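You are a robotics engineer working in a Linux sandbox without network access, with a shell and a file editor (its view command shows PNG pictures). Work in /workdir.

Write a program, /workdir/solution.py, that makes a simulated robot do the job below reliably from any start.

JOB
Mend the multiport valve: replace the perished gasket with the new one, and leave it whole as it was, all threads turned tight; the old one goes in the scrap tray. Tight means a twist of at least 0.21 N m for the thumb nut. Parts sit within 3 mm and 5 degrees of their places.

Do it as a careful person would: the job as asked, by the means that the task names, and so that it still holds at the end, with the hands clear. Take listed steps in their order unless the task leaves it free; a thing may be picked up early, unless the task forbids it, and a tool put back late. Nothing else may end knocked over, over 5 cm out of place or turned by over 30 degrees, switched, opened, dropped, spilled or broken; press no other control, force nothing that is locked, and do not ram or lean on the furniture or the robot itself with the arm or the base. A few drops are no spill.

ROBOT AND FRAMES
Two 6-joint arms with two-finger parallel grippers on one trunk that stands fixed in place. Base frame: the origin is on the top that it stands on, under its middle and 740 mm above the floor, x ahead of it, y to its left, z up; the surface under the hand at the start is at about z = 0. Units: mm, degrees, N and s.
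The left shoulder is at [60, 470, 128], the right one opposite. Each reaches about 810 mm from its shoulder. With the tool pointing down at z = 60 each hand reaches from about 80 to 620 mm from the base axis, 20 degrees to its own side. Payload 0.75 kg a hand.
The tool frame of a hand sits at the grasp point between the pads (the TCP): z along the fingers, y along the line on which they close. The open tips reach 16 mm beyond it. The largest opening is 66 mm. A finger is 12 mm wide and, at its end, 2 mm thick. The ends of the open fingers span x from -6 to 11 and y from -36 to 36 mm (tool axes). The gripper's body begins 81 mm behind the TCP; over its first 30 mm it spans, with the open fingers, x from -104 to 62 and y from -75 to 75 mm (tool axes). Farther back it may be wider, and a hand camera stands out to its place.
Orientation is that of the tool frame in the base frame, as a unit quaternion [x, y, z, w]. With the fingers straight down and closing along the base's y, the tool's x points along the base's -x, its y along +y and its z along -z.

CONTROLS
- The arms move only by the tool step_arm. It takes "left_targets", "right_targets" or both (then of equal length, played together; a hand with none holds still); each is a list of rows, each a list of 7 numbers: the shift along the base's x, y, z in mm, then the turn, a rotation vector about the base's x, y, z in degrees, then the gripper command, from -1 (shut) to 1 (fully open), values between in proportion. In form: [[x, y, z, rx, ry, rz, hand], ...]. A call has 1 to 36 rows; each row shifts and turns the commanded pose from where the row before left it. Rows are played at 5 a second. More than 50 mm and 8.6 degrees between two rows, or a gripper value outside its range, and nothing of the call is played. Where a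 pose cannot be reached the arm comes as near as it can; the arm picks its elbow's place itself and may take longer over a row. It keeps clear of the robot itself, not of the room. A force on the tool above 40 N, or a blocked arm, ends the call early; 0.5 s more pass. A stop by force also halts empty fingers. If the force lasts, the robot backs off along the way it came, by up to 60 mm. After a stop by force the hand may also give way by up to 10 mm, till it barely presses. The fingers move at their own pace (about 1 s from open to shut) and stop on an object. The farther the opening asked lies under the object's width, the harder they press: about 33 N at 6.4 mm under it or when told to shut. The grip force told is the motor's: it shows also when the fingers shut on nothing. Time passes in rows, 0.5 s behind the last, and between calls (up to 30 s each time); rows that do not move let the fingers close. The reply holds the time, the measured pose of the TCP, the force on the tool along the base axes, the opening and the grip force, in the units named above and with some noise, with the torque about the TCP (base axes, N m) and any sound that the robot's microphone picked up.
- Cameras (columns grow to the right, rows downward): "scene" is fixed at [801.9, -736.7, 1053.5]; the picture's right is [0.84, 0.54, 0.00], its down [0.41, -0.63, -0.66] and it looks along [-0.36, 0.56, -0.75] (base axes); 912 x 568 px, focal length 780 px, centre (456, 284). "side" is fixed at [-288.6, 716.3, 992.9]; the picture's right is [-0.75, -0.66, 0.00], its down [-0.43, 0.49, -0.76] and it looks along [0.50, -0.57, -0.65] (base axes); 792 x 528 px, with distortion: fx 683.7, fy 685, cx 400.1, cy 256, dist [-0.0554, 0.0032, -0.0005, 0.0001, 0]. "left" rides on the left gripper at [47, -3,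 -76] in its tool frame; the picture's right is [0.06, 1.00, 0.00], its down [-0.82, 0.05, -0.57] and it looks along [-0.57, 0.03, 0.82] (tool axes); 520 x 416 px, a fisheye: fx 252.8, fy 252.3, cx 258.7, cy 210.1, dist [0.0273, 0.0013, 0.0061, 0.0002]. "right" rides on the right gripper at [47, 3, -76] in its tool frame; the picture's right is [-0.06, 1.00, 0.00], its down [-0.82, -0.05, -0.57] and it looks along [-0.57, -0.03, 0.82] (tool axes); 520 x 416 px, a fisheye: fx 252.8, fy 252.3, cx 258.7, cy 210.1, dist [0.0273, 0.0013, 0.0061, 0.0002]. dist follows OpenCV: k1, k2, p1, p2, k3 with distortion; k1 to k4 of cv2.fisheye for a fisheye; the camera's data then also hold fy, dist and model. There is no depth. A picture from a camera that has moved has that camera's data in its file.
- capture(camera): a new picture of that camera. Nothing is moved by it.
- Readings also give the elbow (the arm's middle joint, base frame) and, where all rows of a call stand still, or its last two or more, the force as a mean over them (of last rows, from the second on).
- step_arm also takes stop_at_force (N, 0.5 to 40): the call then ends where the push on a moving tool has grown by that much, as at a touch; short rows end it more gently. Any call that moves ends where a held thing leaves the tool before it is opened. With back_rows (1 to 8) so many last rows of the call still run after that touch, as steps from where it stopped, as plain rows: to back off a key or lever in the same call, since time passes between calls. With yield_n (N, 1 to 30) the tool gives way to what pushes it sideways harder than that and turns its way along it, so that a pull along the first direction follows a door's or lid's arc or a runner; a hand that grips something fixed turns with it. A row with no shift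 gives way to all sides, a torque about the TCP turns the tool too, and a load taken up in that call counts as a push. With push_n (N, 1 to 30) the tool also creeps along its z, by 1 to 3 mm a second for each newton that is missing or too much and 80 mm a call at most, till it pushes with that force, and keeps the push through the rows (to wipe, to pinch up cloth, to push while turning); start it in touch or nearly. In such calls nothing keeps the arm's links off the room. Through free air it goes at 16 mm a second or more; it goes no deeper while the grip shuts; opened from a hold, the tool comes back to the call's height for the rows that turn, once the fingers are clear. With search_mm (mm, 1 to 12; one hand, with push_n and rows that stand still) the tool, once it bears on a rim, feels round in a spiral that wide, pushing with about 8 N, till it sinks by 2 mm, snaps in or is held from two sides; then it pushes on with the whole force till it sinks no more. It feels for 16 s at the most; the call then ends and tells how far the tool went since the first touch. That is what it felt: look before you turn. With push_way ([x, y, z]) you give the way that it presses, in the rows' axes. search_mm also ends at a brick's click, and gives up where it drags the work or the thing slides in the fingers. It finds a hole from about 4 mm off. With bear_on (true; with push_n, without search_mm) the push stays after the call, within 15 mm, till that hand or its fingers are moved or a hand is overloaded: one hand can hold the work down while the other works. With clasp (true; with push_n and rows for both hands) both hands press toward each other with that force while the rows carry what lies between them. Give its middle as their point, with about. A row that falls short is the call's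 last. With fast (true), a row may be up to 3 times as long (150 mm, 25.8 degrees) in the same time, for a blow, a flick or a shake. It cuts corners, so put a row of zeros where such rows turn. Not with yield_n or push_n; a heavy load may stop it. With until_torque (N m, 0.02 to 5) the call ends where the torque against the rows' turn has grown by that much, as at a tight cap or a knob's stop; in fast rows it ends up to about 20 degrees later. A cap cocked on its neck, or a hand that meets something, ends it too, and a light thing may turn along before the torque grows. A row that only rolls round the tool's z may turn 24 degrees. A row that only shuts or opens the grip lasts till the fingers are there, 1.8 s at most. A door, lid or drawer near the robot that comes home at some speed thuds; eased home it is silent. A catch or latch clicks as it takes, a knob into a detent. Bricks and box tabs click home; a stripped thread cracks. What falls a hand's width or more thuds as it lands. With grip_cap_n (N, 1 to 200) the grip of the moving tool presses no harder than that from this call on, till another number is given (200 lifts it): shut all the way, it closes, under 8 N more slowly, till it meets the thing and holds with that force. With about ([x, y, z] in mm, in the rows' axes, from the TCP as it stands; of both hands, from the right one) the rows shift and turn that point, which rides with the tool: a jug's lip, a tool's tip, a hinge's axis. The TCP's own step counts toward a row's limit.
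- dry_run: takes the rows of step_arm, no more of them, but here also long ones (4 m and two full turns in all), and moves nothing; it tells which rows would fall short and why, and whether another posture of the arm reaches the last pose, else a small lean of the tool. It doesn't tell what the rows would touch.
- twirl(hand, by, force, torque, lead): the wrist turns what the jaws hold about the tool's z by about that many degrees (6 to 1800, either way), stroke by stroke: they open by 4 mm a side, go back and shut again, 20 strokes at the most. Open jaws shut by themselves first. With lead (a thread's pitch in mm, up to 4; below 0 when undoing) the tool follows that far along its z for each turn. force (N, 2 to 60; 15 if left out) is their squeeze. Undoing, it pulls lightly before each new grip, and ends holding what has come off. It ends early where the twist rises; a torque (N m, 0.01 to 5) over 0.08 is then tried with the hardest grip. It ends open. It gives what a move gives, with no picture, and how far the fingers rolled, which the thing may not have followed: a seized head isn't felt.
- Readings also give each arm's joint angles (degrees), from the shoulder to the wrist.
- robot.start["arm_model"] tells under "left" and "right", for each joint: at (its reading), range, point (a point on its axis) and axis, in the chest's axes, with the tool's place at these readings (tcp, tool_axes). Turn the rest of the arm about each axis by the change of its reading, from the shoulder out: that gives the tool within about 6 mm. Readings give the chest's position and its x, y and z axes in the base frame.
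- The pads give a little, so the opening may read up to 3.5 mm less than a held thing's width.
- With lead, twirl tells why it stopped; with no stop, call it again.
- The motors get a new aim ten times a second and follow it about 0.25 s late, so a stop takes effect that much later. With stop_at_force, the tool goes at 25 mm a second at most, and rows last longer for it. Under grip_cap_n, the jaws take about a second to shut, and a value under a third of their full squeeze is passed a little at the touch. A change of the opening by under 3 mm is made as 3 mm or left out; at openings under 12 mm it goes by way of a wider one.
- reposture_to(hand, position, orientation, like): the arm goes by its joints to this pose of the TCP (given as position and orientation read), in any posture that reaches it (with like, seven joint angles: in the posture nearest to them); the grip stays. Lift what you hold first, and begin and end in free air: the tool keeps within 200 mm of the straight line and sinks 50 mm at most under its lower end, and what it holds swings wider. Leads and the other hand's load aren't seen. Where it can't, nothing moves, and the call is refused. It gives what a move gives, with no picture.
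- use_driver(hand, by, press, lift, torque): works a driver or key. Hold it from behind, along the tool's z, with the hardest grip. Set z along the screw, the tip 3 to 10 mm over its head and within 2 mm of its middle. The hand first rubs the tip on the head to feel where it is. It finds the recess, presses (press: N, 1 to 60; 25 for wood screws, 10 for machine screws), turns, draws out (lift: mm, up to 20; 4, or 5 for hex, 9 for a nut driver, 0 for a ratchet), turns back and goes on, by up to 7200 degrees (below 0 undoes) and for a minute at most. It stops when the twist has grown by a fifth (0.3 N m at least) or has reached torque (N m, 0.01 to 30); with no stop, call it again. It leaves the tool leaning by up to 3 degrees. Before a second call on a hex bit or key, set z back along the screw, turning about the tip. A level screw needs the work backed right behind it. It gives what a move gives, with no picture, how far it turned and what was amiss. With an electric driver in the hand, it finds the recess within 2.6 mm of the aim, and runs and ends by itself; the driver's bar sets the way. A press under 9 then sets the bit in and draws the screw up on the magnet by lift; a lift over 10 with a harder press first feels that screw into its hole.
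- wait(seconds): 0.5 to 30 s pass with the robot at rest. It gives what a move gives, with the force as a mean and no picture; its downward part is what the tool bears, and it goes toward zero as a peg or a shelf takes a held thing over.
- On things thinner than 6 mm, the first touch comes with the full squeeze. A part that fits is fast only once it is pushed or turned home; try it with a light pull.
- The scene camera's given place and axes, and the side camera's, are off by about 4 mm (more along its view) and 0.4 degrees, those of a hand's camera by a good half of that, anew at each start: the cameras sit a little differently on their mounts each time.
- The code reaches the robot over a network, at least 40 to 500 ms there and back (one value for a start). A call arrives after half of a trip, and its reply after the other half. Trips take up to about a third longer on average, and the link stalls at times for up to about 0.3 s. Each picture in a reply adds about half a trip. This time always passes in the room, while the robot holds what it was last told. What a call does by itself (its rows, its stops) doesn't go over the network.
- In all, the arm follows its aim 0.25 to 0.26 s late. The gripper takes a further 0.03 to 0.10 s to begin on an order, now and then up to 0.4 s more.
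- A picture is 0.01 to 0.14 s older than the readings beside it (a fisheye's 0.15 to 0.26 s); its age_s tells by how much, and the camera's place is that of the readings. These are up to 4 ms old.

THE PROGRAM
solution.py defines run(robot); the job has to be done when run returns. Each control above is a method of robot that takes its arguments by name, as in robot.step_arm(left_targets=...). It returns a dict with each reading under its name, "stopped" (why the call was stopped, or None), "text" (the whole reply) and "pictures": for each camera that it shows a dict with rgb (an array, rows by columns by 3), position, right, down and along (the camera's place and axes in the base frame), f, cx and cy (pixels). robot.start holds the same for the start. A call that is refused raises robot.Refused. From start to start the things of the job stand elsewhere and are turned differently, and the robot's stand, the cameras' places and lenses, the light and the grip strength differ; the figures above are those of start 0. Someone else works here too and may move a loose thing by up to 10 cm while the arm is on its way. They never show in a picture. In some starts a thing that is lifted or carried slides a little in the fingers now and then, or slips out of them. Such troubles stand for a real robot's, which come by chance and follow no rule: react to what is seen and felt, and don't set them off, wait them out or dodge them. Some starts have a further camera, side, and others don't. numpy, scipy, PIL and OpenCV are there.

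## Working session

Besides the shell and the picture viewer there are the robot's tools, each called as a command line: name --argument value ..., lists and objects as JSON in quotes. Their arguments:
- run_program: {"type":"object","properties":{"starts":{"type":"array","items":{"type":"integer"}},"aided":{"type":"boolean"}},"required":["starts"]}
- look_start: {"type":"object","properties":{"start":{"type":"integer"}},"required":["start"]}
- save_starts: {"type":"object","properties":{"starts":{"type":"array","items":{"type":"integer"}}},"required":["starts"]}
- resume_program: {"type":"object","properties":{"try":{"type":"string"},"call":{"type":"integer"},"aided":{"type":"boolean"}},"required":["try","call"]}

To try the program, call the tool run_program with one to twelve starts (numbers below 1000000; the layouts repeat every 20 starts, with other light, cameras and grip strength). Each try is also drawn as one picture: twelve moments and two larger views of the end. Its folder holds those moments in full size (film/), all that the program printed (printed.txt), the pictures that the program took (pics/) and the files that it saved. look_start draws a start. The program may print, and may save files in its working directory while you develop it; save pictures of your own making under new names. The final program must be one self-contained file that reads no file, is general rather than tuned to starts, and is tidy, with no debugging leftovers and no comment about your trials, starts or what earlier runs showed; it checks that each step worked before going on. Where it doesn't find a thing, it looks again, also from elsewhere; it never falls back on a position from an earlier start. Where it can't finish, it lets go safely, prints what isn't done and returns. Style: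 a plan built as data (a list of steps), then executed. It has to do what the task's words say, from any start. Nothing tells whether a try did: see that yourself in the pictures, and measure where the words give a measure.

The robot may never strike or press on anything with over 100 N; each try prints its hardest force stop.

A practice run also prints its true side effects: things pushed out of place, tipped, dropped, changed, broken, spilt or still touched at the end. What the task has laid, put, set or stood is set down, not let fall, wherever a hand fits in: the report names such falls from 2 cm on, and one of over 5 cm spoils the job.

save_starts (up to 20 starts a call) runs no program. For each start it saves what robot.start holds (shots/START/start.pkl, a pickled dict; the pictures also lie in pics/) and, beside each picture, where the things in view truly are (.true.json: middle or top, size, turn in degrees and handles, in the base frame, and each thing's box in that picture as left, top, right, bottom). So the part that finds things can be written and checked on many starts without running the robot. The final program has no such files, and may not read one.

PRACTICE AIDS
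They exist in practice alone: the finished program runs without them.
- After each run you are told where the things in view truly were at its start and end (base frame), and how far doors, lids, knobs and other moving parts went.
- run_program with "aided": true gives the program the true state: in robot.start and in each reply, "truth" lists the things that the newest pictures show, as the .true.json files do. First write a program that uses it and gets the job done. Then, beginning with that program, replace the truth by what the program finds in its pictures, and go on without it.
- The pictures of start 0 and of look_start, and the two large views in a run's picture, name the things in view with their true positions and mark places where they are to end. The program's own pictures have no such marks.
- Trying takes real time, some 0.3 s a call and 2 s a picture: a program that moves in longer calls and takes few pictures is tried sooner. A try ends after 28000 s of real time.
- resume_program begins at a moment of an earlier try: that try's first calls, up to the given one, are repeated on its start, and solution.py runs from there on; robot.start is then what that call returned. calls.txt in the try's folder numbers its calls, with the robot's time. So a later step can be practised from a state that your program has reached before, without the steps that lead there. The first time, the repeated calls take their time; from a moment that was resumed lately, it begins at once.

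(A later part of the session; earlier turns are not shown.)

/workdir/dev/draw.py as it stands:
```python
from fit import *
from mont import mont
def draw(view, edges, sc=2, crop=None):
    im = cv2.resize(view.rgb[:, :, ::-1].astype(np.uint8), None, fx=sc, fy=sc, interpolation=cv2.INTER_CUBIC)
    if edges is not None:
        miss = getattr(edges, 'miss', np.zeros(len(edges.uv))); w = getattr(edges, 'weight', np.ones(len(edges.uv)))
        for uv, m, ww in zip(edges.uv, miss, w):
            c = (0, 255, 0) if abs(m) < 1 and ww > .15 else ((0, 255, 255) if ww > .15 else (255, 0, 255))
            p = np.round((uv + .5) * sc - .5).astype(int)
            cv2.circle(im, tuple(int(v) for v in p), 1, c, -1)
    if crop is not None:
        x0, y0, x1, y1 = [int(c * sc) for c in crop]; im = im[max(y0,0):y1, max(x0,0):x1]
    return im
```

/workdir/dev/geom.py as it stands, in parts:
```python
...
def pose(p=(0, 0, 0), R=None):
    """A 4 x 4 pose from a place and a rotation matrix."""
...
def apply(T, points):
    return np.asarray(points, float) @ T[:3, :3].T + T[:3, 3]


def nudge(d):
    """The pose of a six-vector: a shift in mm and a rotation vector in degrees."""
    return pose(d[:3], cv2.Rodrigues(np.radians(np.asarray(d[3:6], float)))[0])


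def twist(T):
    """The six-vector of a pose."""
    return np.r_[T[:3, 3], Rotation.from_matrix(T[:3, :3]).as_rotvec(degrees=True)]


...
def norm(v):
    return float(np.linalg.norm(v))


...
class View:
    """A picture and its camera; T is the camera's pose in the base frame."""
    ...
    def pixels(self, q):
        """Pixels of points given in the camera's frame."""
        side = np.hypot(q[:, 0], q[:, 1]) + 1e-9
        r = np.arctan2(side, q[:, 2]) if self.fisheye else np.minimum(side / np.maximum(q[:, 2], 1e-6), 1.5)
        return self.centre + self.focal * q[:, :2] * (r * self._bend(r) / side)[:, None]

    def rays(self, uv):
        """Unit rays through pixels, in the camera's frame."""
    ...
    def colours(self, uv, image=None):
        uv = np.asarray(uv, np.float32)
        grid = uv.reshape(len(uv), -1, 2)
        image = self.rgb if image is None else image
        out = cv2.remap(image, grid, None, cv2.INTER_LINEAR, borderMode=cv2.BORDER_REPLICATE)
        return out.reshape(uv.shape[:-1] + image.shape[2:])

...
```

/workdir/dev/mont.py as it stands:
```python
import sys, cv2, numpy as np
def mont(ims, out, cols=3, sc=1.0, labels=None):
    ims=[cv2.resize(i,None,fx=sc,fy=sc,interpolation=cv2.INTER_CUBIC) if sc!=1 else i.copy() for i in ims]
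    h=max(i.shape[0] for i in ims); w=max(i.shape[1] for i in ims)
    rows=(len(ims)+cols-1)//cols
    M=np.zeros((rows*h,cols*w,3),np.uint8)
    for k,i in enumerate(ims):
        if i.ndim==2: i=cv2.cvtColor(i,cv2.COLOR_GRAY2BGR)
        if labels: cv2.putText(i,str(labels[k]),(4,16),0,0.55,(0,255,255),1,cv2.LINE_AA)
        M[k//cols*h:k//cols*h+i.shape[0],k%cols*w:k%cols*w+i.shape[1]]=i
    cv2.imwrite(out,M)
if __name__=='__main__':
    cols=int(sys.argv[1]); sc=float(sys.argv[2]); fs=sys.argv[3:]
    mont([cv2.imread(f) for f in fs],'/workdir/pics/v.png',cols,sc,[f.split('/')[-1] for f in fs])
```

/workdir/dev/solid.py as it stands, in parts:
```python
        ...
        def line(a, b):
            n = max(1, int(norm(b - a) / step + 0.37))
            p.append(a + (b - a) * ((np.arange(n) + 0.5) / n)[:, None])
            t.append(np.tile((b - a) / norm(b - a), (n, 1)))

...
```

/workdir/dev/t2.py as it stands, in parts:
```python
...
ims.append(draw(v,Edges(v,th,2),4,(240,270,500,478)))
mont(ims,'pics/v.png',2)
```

run_program --starts '[4,12]' --aided true

```text
start 4: the program ran to its end; ended at 194 s after 154 calls; force stops 0; side effects: none; picture: runs/003_start4/film.png
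truly, at the start (base frame, mm): new gasket middle [188.0, 271.0, 16.0], turned -81.0 degrees; valve cover middle [208.0, 0.0, 100.0], turned -90.0 degrees; thumb nut middle [274.0, 0.0, 104.0], turned -90.0 degrees; thumb nut middle [155.0, 76.0, 104.0], turned -90.0 degrees; thumb nut middle [154.0, -76.0, 104.0], turned -90.0 degrees; selector lever middle [164.0, 0.0, 139.0], turned -90.0 degrees; valve scrap top [169.0, -233.0, 4.0], turned -129.0 degrees; leaflet middle [516.0, 87.0, 133.0], turned -108.0 degrees; packing card middle [188.0, 271.0, 6.0], turned -91.0 degrees; scrap tray middle [169.0, -233.0, 16.0], turned -129.0 degrees
truly, at the end (base frame, mm): new gasket middle [188.0, 271.0, 16.0], turned -81.0 degrees; valve cover middle [208.0, 0.0, 100.0], turned -90.0 degrees; thumb nut middle [274.0, 0.0, 104.0], turned -90.0 degrees; thumb nut middle [155.0, 76.0, 104.0], turned -90.0 degrees; thumb nut middle [154.0, -76.0, 104.0], turned -90.0 degrees; selector lever middle [164.0, 0.0, 139.0], turned -90.0 degrees; valve scrap top [169.0, -233.0, 4.0], turned -129.0 degrees; packing card middle [188.0, 271.0, 6.0], turned -91.0 degrees; scrap tray middle [169.0, -233.0, 16.0], turned -129.0 degrees; leaflet middle [516.0, 87.0, 133.0], turned -108.0 degrees
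66.0
0.5 50.0
0 33.0
-0.5 16.0
-1 0.0
goto left [210. 100. 220.] err [-1.3  5.9  3.7] [ 0.7 -0.6 -0.1] F [-1.6, 4.8, -2.1] [0.09, 0.1, 0.0] None t 113.1 []
goto left [176.4  86.2 229.5] err [-1.4 -1.8  0.3] [-0.  -0.8  0.1] F [-2.1, 8.3, -4.9] [-0.26, 0.03, -0.04] None t 114.5 []
goto left [248.2  79.3 198.3] err [ 1.1 -0.6 -2. ] [1.3 1.2 0.3] F [-3.9, 8.1, -3.9] [-0.15, -0.13, 0.01] None t 119.0 []
goto left [164.5  52.5 215.7] err [ 2.7 -0.7 -8. ] [ 3.   0.8 -0.3] F [3.5, -10.7, 2.8] [0.16, 0.12, -0.02] None t 124.6 []
goto left [243.4  21.8 231.5] err [-0.1  1.2  7.2] [-0.9  0.2 -0. ] F [-5.3, 10.3, -6.1] [-0.15, -0.13, 0.05] None t 126.5 []
goto left [197.9  10.2 233.3] err [-1.2  0.1 -0.1] [-0.4  0.6 -0.1] F [-2.6, 11.7, -6.2] [-0.22, -0.03, 0.0] None t 128.8 []
goto left [257.7 -18.4 191.2] err [-1.  -0.1 -0.8] [ 0.3  0.5 -0.1] F [-6.9, 13.2, -4.9] [-0.14, -0.09, 0.03] None t 131.7 []
goto left [249.1  28.5 199.4] err [  0.   -4.9 -10.7] [0.6 0.9 0.1] F [4.9, -10.6, 1.7] [-0.11, -0.14, 0.05] None t 133.4 []
goto left [265.5   1.7 212.6] err [ 3.2  2.9 14.8] [ 1.  -1.8 -0.6] F [-0.4, 1.6, 1.7] [-0.18, -0.1, 0.02] None t 136.9 []
goto left [204.7  77.4 187.2] err [-1.4 -0.1 -9.3] [2.4 1.  0.4] F [4.5, -10.8, 2.1] [0.18, 0.09, 0.04] None t 141.4 []
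goto left [161.1   1.1 188.9] err [16.3 36.1  1.4] [  2.4   1.9 -10.7] F [-1.5, 9.8, -3.4] [0.04, 0.07, -0.01] None t 142.7 []
goto left [263.8 -32.2 228.2] err [ 0.3 -3.9 -1.1] [ 0.6 -0.7  0.2] F [-5.7, 14.7, -6.2] [-0.15, -0.15, 0.03] None t 145.6 []
goto left [213.8  86.7 223.8] err [ 3.5 -0.9 -4.6] [0.9 1.7 0.7] F [3.8, -10.4, 2.4] [0.14, 0.13, 0.01] None t 148.8 []
goto left [256.9  21.5 202.2] err [-2.2  2.2  6.8] [ 2.6 -0.5 -1. ] F [-5.0, 13.2, -6.3] [-0.12, -0.13, -0.02] None t 153.3 []
goto left [256.8  63.7 218.4] err [ 0.5 -1.1 -6.6] [1.8 1.5 1. ] F [-1.6, 4.7, -4.5] [-0.15, -0.12, 0.05] None t 157.2 []
goto left [254.7 -15.4 192.1] err [0.8 2.  6.2] [ 1.7 -0.8 -0.5] F [0.4, -1.2, 2.5] [0.16, 0.12, -0.04] None t 161.1 []
goto left [203.5  77.4 213.1] err [ 1.6 -0.9 -7.1] [1.3 1.  0.5] F [3.6, -10.1, 2.6] [0.24, 0.02, 0.05] None t 164.2 []
goto left [210.   0. 195.] err [-1.8  2.9  6.3] [ 0.2 -1.6 -0.1] F [-1.1, 2.5, -0.7] [0.14, -0.05, -0.02] None t 166.8 []
goto left [210.   0. 195.] err [-1.4 -1.   0.2] [-0.2  0.  -0.1] F [-3.4, 11.2, -4.4] [-0.23, -0.07, -0.02] None t 168.0 []
goto left [210. 100. 220.] err [ 0.9 -1.8 -0.8] [ 1.5 -0.6 -0.9] F [3.0, -8.7, 3.8] [0.18, 0.12, -0.01] None t 194.3 []

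start 12: the program ran to its end; ended at 195 s after 154 calls; force stops 0; side effects: none; picture: runs/003_start12/film.png
truly, at the start (base frame, mm): new gasket middle [218.0, 253.0, 16.0], turned -75.0 degrees; valve cover middle [208.0, 0.0, 100.0], turned -90.0 degrees; thumb nut middle [274.0, 0.0, 104.0], turned -90.0 degrees; thumb nut middle [155.0, 76.0, 104.0], turned -90.0 degrees; thumb nut middle [154.0, -76.0, 104.0], turned -90.0 degrees; selector lever middle [164.0, 0.0, 139.0], turned -90.0 degrees; valve scrap top [198.0, -307.0, 4.0], turned -113.0 degrees; packing card middle [218.0, 253.0, 6.0], turned -85.0 degrees; scrap tray middle [198.0, -307.0, 16.0], turned -113.0 degrees; leaflet middle [538.0, 10.0, 133.0], turned -77.0 degrees
truly, at the end (base frame, mm): new gasket middle [218.0, 253.0, 16.0], turned -75.0 degrees; valve cover middle [208.0, 0.0, 100.0], turned -90.0 degrees; thumb nut middle [274.0, 0.0, 104.0], turned -90.0 degrees; thumb nut middle [155.0, 76.0, 104.0], turned -90.0 degrees; thumb nut middle [154.0, -76.0, 104.0], turned -90.0 degrees; selector lever middle [164.0, 0.0, 139.0], turned -90.0 degrees; valve scrap top [198.0, -307.0, 4.0], turned -113.0 degrees; scrap tray middle [198.0, -307.0, 16.0], turned -113.0 degrees; packing card middle [218.0, 253.0, 6.0], turned -85.0 degrees; leaflet middle [538.0, 10.0, 133.0], turned -77.0 degrees
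t 99.9 []
1 65.9
0.5 50.0
0 32.9
-0.5 15.9
-1 0.0
goto left [210. 100. 220.] err [0.6 1.6 2.6] [ 0.7 -1.  -0.3] F [-2.8, 7.2, -3.4] [-0.19, -0.01, -0.05] None t 113.1 []
goto left [176.4  86.2 229.5] err [ 1.9 -0.9  0.6] [-0.1 -0.4 -0. ] F [-3.0, 8.7, -4.2] [-0.23, 0.0, -0.01] None t 114.5 []
goto left [248.2  79.3 198.3] err [-0.5  1.  -1.6] [1.5 1.2 0.3] F [-4.4, 7.8, -3.0] [0.14, -0.06, -0.02] None t 119.1 []
goto left [164.5  52.5 215.7] err [ 1.8 -3.  -4.7] [ 2.9  0.5 -0.6] F [2.2, -7.0, 2.5] [0.11, 0.12, -0.03] None t 124.6 []
goto left [243.4  21.8 231.5] err [-0.5  3.3  4. ] [-0.8 -0.2  0.6] F [-5.2, 9.0, -4.4] [-0.14, -0.2, 0.09] None t 126.5 []
goto left [197.9  10.2 233.3] err [-0.5 -1.5  0.9] [ 0.4  0.9 -0.3] F [-3.2, 12.6, -6.9] [-0.23, 0.01, -0.01] None t 128.8 []
goto left [257.7 -18.4 191.2] err [-1.1 -0.2 -1.4] [0.1 1.1 0.2] F [-6.1, 13.5, -5.4] [-0.05, -0.14, 0.04] None t 131.8 []
goto left [249.1  28.5 199.4] err [ 2.1 -2.2 -7.9] [0.5 0.4 0. ] F [6.0, -12.9, 3.7] [0.21, -0.01, 0.0] None t 133.5 []
goto left [265.5   1.7 212.6] err [-0.5  2.6  8.7] [ 1.5 -1.3 -0.6] F [-5.0, 12.1, -5.0] [-0.24, -0.02, 0.01] None t 137.0 []
goto left [204.7  77.4 187.2] err [-0.8 -1.  -4.4] [2.1 1.7 0.3] F [4.0, -12.2, 1.7] [0.19, 0.12, 0.05] None t 141.6 []
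goto left [161.1   1.1 188.9] err [16.8 34.3  2.3] [ 2.2  2.1 -9.9] F [-2.3, 9.8, -4.9] [-0.16, 0.07, -0.05] None t 143.1 []
goto left [263.8 -32.2 228.2] err [-0.4 -1.3 -1.7] [ 1.1 -0.8  0.1] F [-6.0, 13.8, -7.0] [-0.18, -0.17, 0.0] None t 146.0 []
goto left [213.8  86.7 223.8] err [ 1.1 -2.4 -3.5] [0.6 1.9 0.7] F [2.2, -4.8, 1.1] [-0.17, 0.0, 0.02] None t 149.3 []
goto left [256.9  21.5 202.2] err [-3.   2.3  5.5] [ 2.4 -0.4 -1. ] F [-4.2, 10.0, -4.9] [-0.1, -0.08, -0.01] None t 153.9 []
goto left [256.8  63.7 218.4] err [ 0.8 -1.  -4.4] [1.9 1.3 1.3] F [-4.4, 7.3, -4.8] [-0.2, -0.14, 0.0] None t 157.8 []
goto left [254.7 -15.4 192.1] err [1.3 2.  3.8] [ 1.4 -0.8 -0.9] F [-4.4, 9.4, -2.9] [-0.23, -0.01, -0.03] None t 161.7 []
goto left [203.5  77.4 213.1] err [ 0.3 -1.6 -4.9] [1.2 1.1 0.2] F [3.0, -10.0, 3.3] [0.24, 0.0, 0.01] None t 164.8 []
goto left [210.   0. 195.] err [-0.3  3.   4.9] [ 0.1 -1.6  0.1] F [-3.5, 11.5, -4.5] [-0.2, -0.16, 0.0] None t 167.4 []
goto left [210.   0. 195.] err [-1.6 -1.2 -0.5] [ 0.3 -0.1  0.1] F [-4.1, 12.0, -4.3] [-0.18, -0.12, 0.03] None t 168.7 []
goto left [210. 100. 220.] err [ 1.4 -4.1 -1.6] [ 1.5 -0.7 -0.7] F [2.7, -9.5, 2.2] [-0.08, 0.04, -0.03] None t 195.3 []
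```

```bash
cd /workdir; cat > dev/data.py <<'EOF'
import sys,pickle,time; sys.path.insert(0,'/workdir/dev')
from draw import *
def tool(r,h): return pose(r[h+'_position'],Rotation.from_quat(r[h+'_orientation']).as_matrix())
def caps(run):
    st,log=pickle.load(open(f'/workdir/runs/{run}/log.pkl','rb'))
    out=[]; last=st
    for i,(n,k,r) in enumerate(log):
        if 'left_position' in r: last=r
        if n=='capture': out.append(dict(i=i+1,cam=k['camera'],pic=r['pictures'][k['camera']],read=last,truth=r.get('truth')))
    return st,out
EOF
cat > dev/t3.py <<'EOF'
from data import *
st,C=caps('003_start4')
ims=[]
for c in [C[0],C[2],C[4]]:
    v=View(c['pic']); print(np.round(inv(tool(c['read'],c['cam']))@v.T,3))
    g=(np.clip(v.rgb/255*1.6,0,1)**0.6*255); v.rgb=g
    im=draw(v,None,3)
    for x in range(0,520,20): cv2.line(im,(x*3,330),(x*3,340),(0,255,255)); cv2.putText(im,str(x),(x*3,355),0,.4,(0,255,255))
    for y in range(120,416,20): cv2.line(im,(0,y*3),(10,y*3),(0,255,255)); cv2.putText(im,str(y),(12,y*3+4),0,.4,(0,255,255))
    ims.append(im[330:,:900])
mont(ims[:2],'pics/v.png',2)
EOF
python3 dev/t3.py
```

```text
[[-5.9000e-02 -8.1600e-01 -5.7500e-01  4.7453e+01]
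 [ 9.9800e-01 -4.9000e-02 -3.4000e-02  2.3560e+00]
 [-1.0000e-03 -5.7600e-01  8.1800e-01 -7.5373e+01]
 [ 0.0000e+00  0.0000e+00  0.0000e+00  1.0000e+00]]
[[-6.0000e-02 -8.1700e-01 -5.7300e-01  4.6899e+01]
 [ 9.9800e-01 -4.8000e-02 -3.6000e-02  2.4010e+00]
 [ 2.0000e-03 -5.7400e-01  8.1900e-01 -7.5369e+01]
 [ 0.0000e+00  0.0000e+00  0.0000e+00  1.0000e+00]]
[[-6.0000e-02 -8.1700e-01 -5.7300e-01  4.7095e+01]
 [ 9.9800e-01 -4.8000e-02 -3.6000e-02  2.7510e+00]
 [ 2.0000e-03 -5.7400e-01  8.1900e-01 -7.5665e+01]
 [ 0.0000e+00  0.0000e+00  0.0000e+00  1.0000e+00]]
```

View /workdir/pics/v.png

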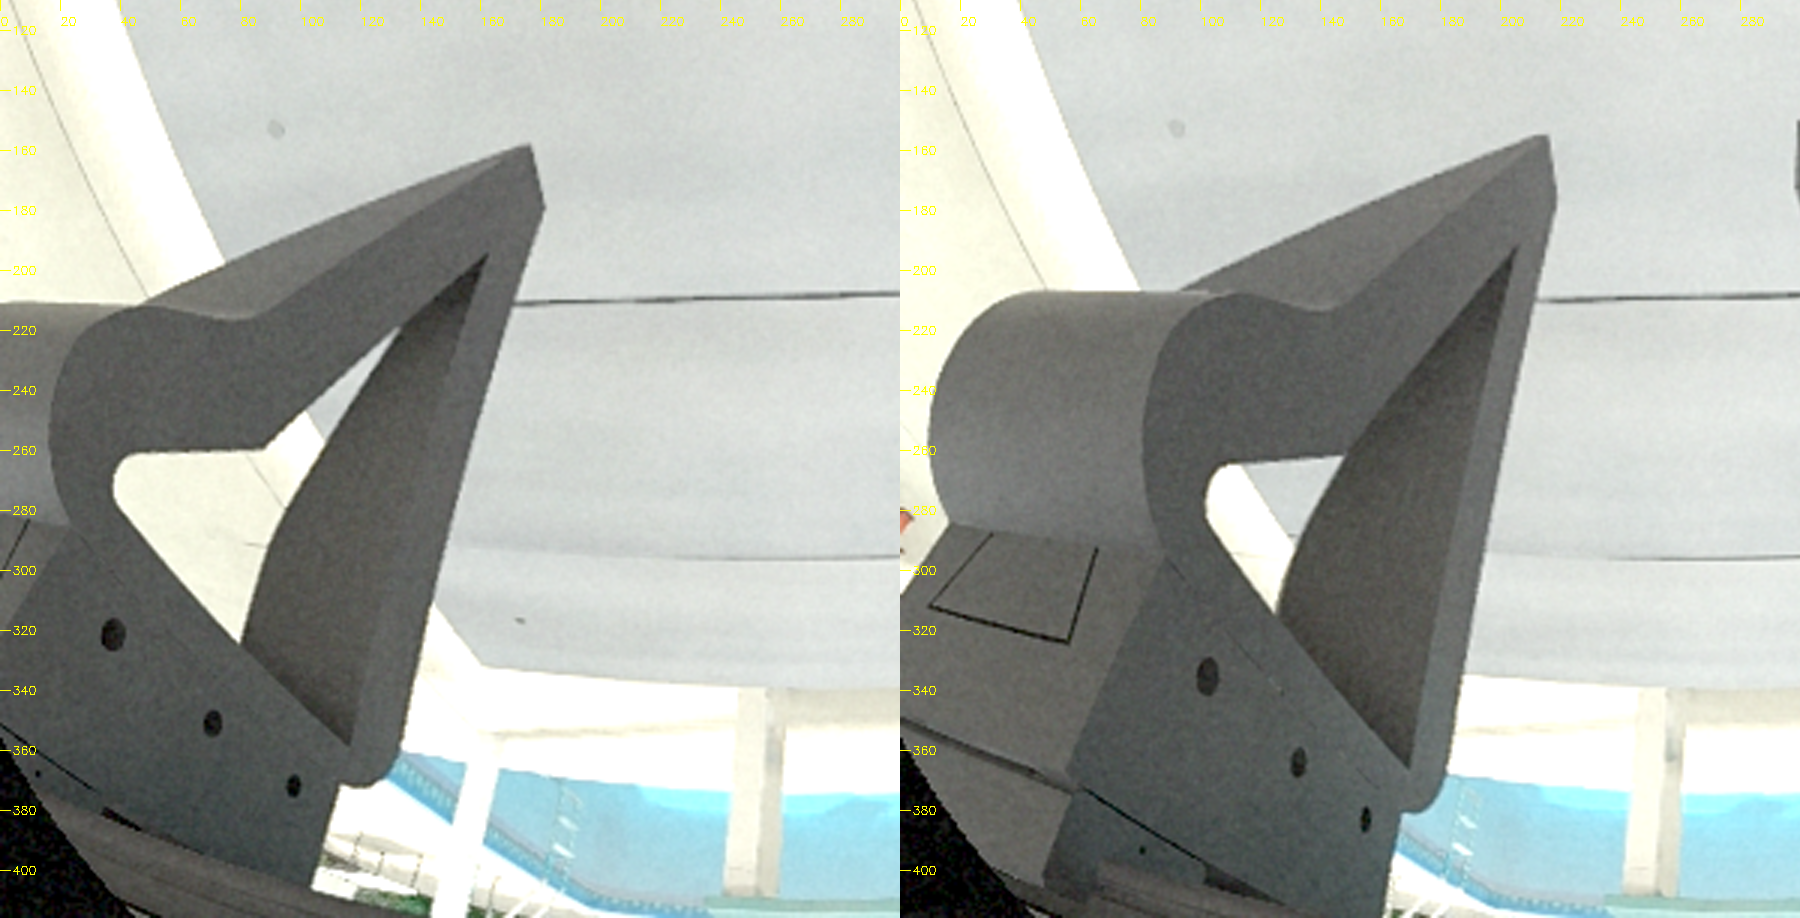

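```bash
cd /workdir; cat > dev/t4.py <<'EOF'
from data import *
from scipy.optimize import least_squares
np.set_printoptions(suppress=True,precision=2,linewidth=150)
items=[]  # (camera id, hand, gap, view)
mounts={}
for s in range(20):
    d=pickle.load(open(f'shots/{s}/start.pkl','rb'))
    for h in ('left','right'):
        v=View(d['pictures'][h]); M=inv(tool(d,h))@v.T; mounts.setdefault(h,[]).append(M)
        items.append(((s,h),h,d[h+'_finger_gap'],v))
for run,s in (('003_start4',4),('003_start12',12)):
    st,C=caps(run)
    for h in ('left','right'):
        cs=[c for c in C if c['cam']==h][:4]
        for c in cs: items.append(((s,h),h,c['read'][h+'_finger_gap'],View(c['pic'])))
MT={}
for h in mounts:
    A=np.array(mounts[h]); MT[h]=pose(A[:,:3,3].mean(0),Rotation.from_matrix(A[:,:3,:3]).mean().as_matrix())
    print(h,MT[h].round(4).tolist(),'sd',np.array([twist(inv(MT[h])@m) for m in A]).std(0))
v=items[0][3]
def tri(p1,p2):
    T=MT['right']; o=T[:3,3]; r=v.rays([p1,p2])@T[:3,:3].T
    A=np.zeros((3,3)); b=np.zeros(3)
    for d,g in zip(r,(66,33)):
        P=np.eye(3)-np.outer(d,d); A+=P; b+=P@(o+[0,g/2,0])
    return np.linalg.solve(A,b)
def onface(p,g=66):
    T=MT['right']; o=T[:3,3]; d=(v.rays([p])@T[:3,:3].T)[0]; return o+d*(-g/2-o[1])/d[1]
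for n,a,b in [('A',(176.5,158),(216,155)),('B',(181.5,180),(218.7,176.5)),('C',(133,360),(182,372)),('D',(50,209),(93,206)),('h',(162.5,194.5),(206,191)),('h2',(117,359),(170,367)),('scr',(38,321.5),(102.5,335.5))]:
    print(n,tri(a,b),onface(a))
pickle.dump((items,MT),open('dev/fingers.pkl','wb'))
EOF
python3 dev/t4.py
```

```text
left [[0.0606, -0.8168, -0.5737, 46.8742], [0.9982, 0.0495, 0.0349, -2.8227], [-0.0001, -0.5748, 0.8183, -76.5295], [0.0, 0.0, 0.0, 1.0]] sd [0.78 0.71 0.55 0.07 0.06 0.07]
right [[-0.06, -0.8168, -0.5738, 46.9083], [0.9982, -0.0492, -0.0345, 2.879], [-0.0001, -0.5748, 0.8183, -75.3289], [0.0, 0.0, 0.0, 1.0]] sd [0.2  0.19 0.13 0.07 0.06 0.08]
A [ 9.79  0.5  16.71] [  9.37 -33.    18.05]
B [-0.92 -0.07 18.21] [ -0.98 -33.    17.96]
C [-24.18  -6.54 -51.46] [-13.15 -33.   -54.36]
D [ 18.87 -23.45 -30.19] [ 29.97 -33.   -48.02]
h [ 3.41 -1.45 -0.62] [  5.01 -33.    -3.57]
h2 [-17.05  -7.49 -53.57] [ -5.99 -33.   -57.29]
scr [ 12.77  -8.   -60.08] [ 19.   -33.   -62.84]
```

```bash
cd /workdir; cat > dev/t5.py <<'EOF'
from data import *
from scipy.optimize import least_squares
np.set_printoptions(suppress=True,precision=2,linewidth=150)
items,MT=pickle.load(open('dev/fingers.pkl','rb'))
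for run in ('003_start4','003_start12'):
  st,C=caps(run)
  for h in ('left','right'):
    A=np.array([twist(inv(MT[h])@inv(tool(c['read'],h))@View(c['pic']).T) for c in C if c['cam']==h]); print(run,h,np.median(A,0),A.std(0))
for h in MT: MT[h][:3,3]=[47,3 if h=='right' else -3,-75.6]
# lines on the -y finger at gap 0: (p0,p1, outward sign)
L0=np.array([[[9,0,17.5],[-0.5,0,17.5]],[[-2,0,14],[-22,-6,-45]],[[10.5,-3,13],[18,-21,-25]]],float)
def pts(L,gap,n=(6,24,18)):
    P=[];T=[];S=[]
    for side in (1,-1):
        for k,(a,b) in enumerate(L):
            t=np.linspace(0.1,0.9,n[k])[:,None]; p=(a+(b-a)*t-[0,gap/2,0])*[1,side,1]
            P.append(p);T.append(np.tile((b-a)*[1,side,1]/norm(b-a),(n[k],1)));S+= [side*(1 if k<2 else -1)]*n[k]
    return np.vstack(P),np.vstack(T),np.array(S)
def meas(v,M,L,gap,reach):
    P,T,S=pts(L,gap); uv=v.pixels(apply(inv(M),P)); w=v.pixels(apply(inv(M),P+.05*T))-uv; w/=np.linalg.norm(w,axis=1)[:,None]
    n=w[:,::-1]*[1,-1]*S[:,None]
    o=np.arange(-reach-3,reach+3.01,.5); g=v.colours(uv[:,None]+o[None,:,None]*n[:,None]).mean(2)
    sl=g[:,2:]-g[:,:-2]; inner=g[:,:-12]; outer=g[:,12:]
    sc=sl[:,5:-5]/(inner+15)**1.5
    b=sc.argmax(1); r=np.arange(len(b)); lo,mid,hi=sl[r,b+4],sl[r,b+5],sl[r,b+6]
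    off=o[6:-6][b]+np.clip(.25*(hi-lo)/np.maximum(2*mid-lo-hi,1e-6),-.5,.5)
    ok=(outer[r,b]>1.6*inner[r,b])&(mid>6)
    return uv+off[:,None]*n,n,ok
ids=sorted(set(i[0] for i in items)); X=np.zeros((len(ids),6)); L=L0.copy()
for it,reach in enumerate((14,10,5,3,2)):
    ms=[meas(v,MT[h]@nudge(X[ids.index(c)]),L,gap,reach) for c,h,gap,v in items]
    def res1(x,L,k):
        c,h,gap,v=items[k]; uv,n,ok=ms[k]
        return ((v.pixels(apply(inv(MT[h]@nudge(x)),pts(L,gap)[0]))-uv)*n).sum(1)*ok
    sig=np.array([2,2,2,.2,.2,.2]); n=len(ids)*6+18
    for inner in range(6):
        H=np.zeros((n,n)); g=np.zeros(n); rs=[]
        for k,(c,h,gap,v) in enumerate(items):
            j=ids.index(c); r=res1(X[j],L,k)
            J=np.array([(res1(X[j]+.01*e,L,k)-r)/.01 for e in np.eye(6)]+[(res1(X[j],L+.01*e.reshape(3,2,3),k)-r)/.01 for e in np.eye(18)]).T
            s=max(reach*.5*(0.7**inner),.4); w=1/(1+(r/s)**2)**2/s**2*.3; idx=np.r_[j*6:j*6+6,n-18:n]
            H[np.ix_(idx,idx)]+=J.T@(J*w[:,None]); g[idx]+=J.T@(w*r); rs.append(r[ms[k][2]])
        pri=np.r_[np.tile(sig**-2,len(ids)),np.full(18,.1)]; H+=np.diag(pri); g[:-18]+=X.ravel()*pri[:-18]
        d=-np.linalg.solve(H,g); X+=d[:-18].reshape(-1,6); L+=d[-18:].reshape(3,2,3)
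    rs=np.concatenate(rs); print(reach,np.median(np.abs(rs)),(np.abs(rs)<1).mean(),len(rs))
print(L)
for h in ('left','right'):
    A=np.array([np.r_[MT[h][:3,:3]@x[:3],x[3:]] for x,i in zip(X,ids) if i[1]==h]); print(h,A.mean(0),A.std(0)); print(A[:,:3].T)
pickle.dump((L,{i:MT[i[1]]@nudge(x) for i,x in zip(ids,X)}),open('dev/fingerfit.pkl','wb'))
ims=[]
for k in (0,1,10,43):
    c,h,gap,v=items[k]; e=type('E',(),dict(uv=v.pixels(apply(inv(MT[h]@nudge(X[ids.index(c)])),pts(L,gap)[0])))); ims.append(draw(v,e,2,(40,120,480,380)))
mont(ims,'pics/v.png',2)
EOF
python3 dev/t5.py
```

```text
003_start4 left [-0.89 -0.29 -0.09 -0.02 -0.04 -0.  ] [0.35 0.54 0.41 0.05 0.04 0.04]
003_start4 right [-0.17 -0.11 -0.29  0.03 -0.01 -0.04] [0.17 0.17 0.13 0.05 0.05 0.05]
003_start12 left [ 0.28  0.99  0.46 -0.04 -0.04 -0.  ] [0.66 0.56 0.44 0.05 0.04 0.04]
003_start12 right [-0.15 -0.    0.06 -0.01  0.02 -0.04] [0.21 0.18 0.2  0.04 0.05 0.05]
14 0.17751342660421465 0.942653021818884 5179
10 0.15053657983587326 0.9593385214007782 5140
5 0.12203443595033467 0.9804420105613143 5113
3 0.11689568712190751 0.9857505367948468 5123
2 0.11441392782945364 0.988989382618954 5086
[[[  9.8   -0.18  16.45]
  [  0.12   0.08  15.79]]

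 [[ -2.74  -0.42  11.48]
  [-22.38  -5.89 -42.95]]

 [[  9.54  -4.4   11.18]
  [ 17.03 -20.26 -25.8 ]]]
left [ 0.2   0.29 -0.09  0.    0.07 -0.03] [1.88 1.33 1.83 0.04 0.06 0.07]
[[ 1.37 -1.91  2.8   0.12  4.68  0.57  2.32  0.52  0.42  0.04 -1.39 -2.02 -3.26  0.18  0.53 -2.37  1.41 -0.19 -1.54  1.64]
 [ 2.96  0.17 -0.67 -0.23 -0.54  0.99  2.14  0.59 -0.17 -1.66  0.52  0.77 -0.2  -0.58  0.16  0.73 -1.59 -0.59  3.69 -0.67]
 [-3.58  1.24 -0.73 -0.68 -3.45 -0.22 -0.82 -0.72  0.2   3.13  0.38 -0.53  3.04  0.71  0.03  2.18 -2.53 -0.22  2.27 -1.55]]
right [-0.2  -0.3   0.08 -0.01 -0.08  0.01] [1.7  1.62 2.21 0.04 0.04 0.1 ]
[[-2.45 -0.54 -1.75  0.95 -0.72  0.77  1.26 -2.17  0.73  2.39  0.53 -3.02 -0.18  0.18  2.54 -1.8   0.24  2.8  -1.62 -2.19]
 [-3.08 -0.37 -2.19 -0.01  0.06 -1.28 -0.46 -0.62 -0.64 -0.54  3.49 -0.77  1.87  2.92 -1.49 -1.95 -0.51 -1.39  1.78 -0.86]
 [-1.31  5.15  1.9   0.72 -1.74 -1.13  0.23  3.02 -3.19 -0.17 -2.36  2.31  2.39  0.07  1.15 -1.14  0.76 -3.88 -2.35  1.17]]
```

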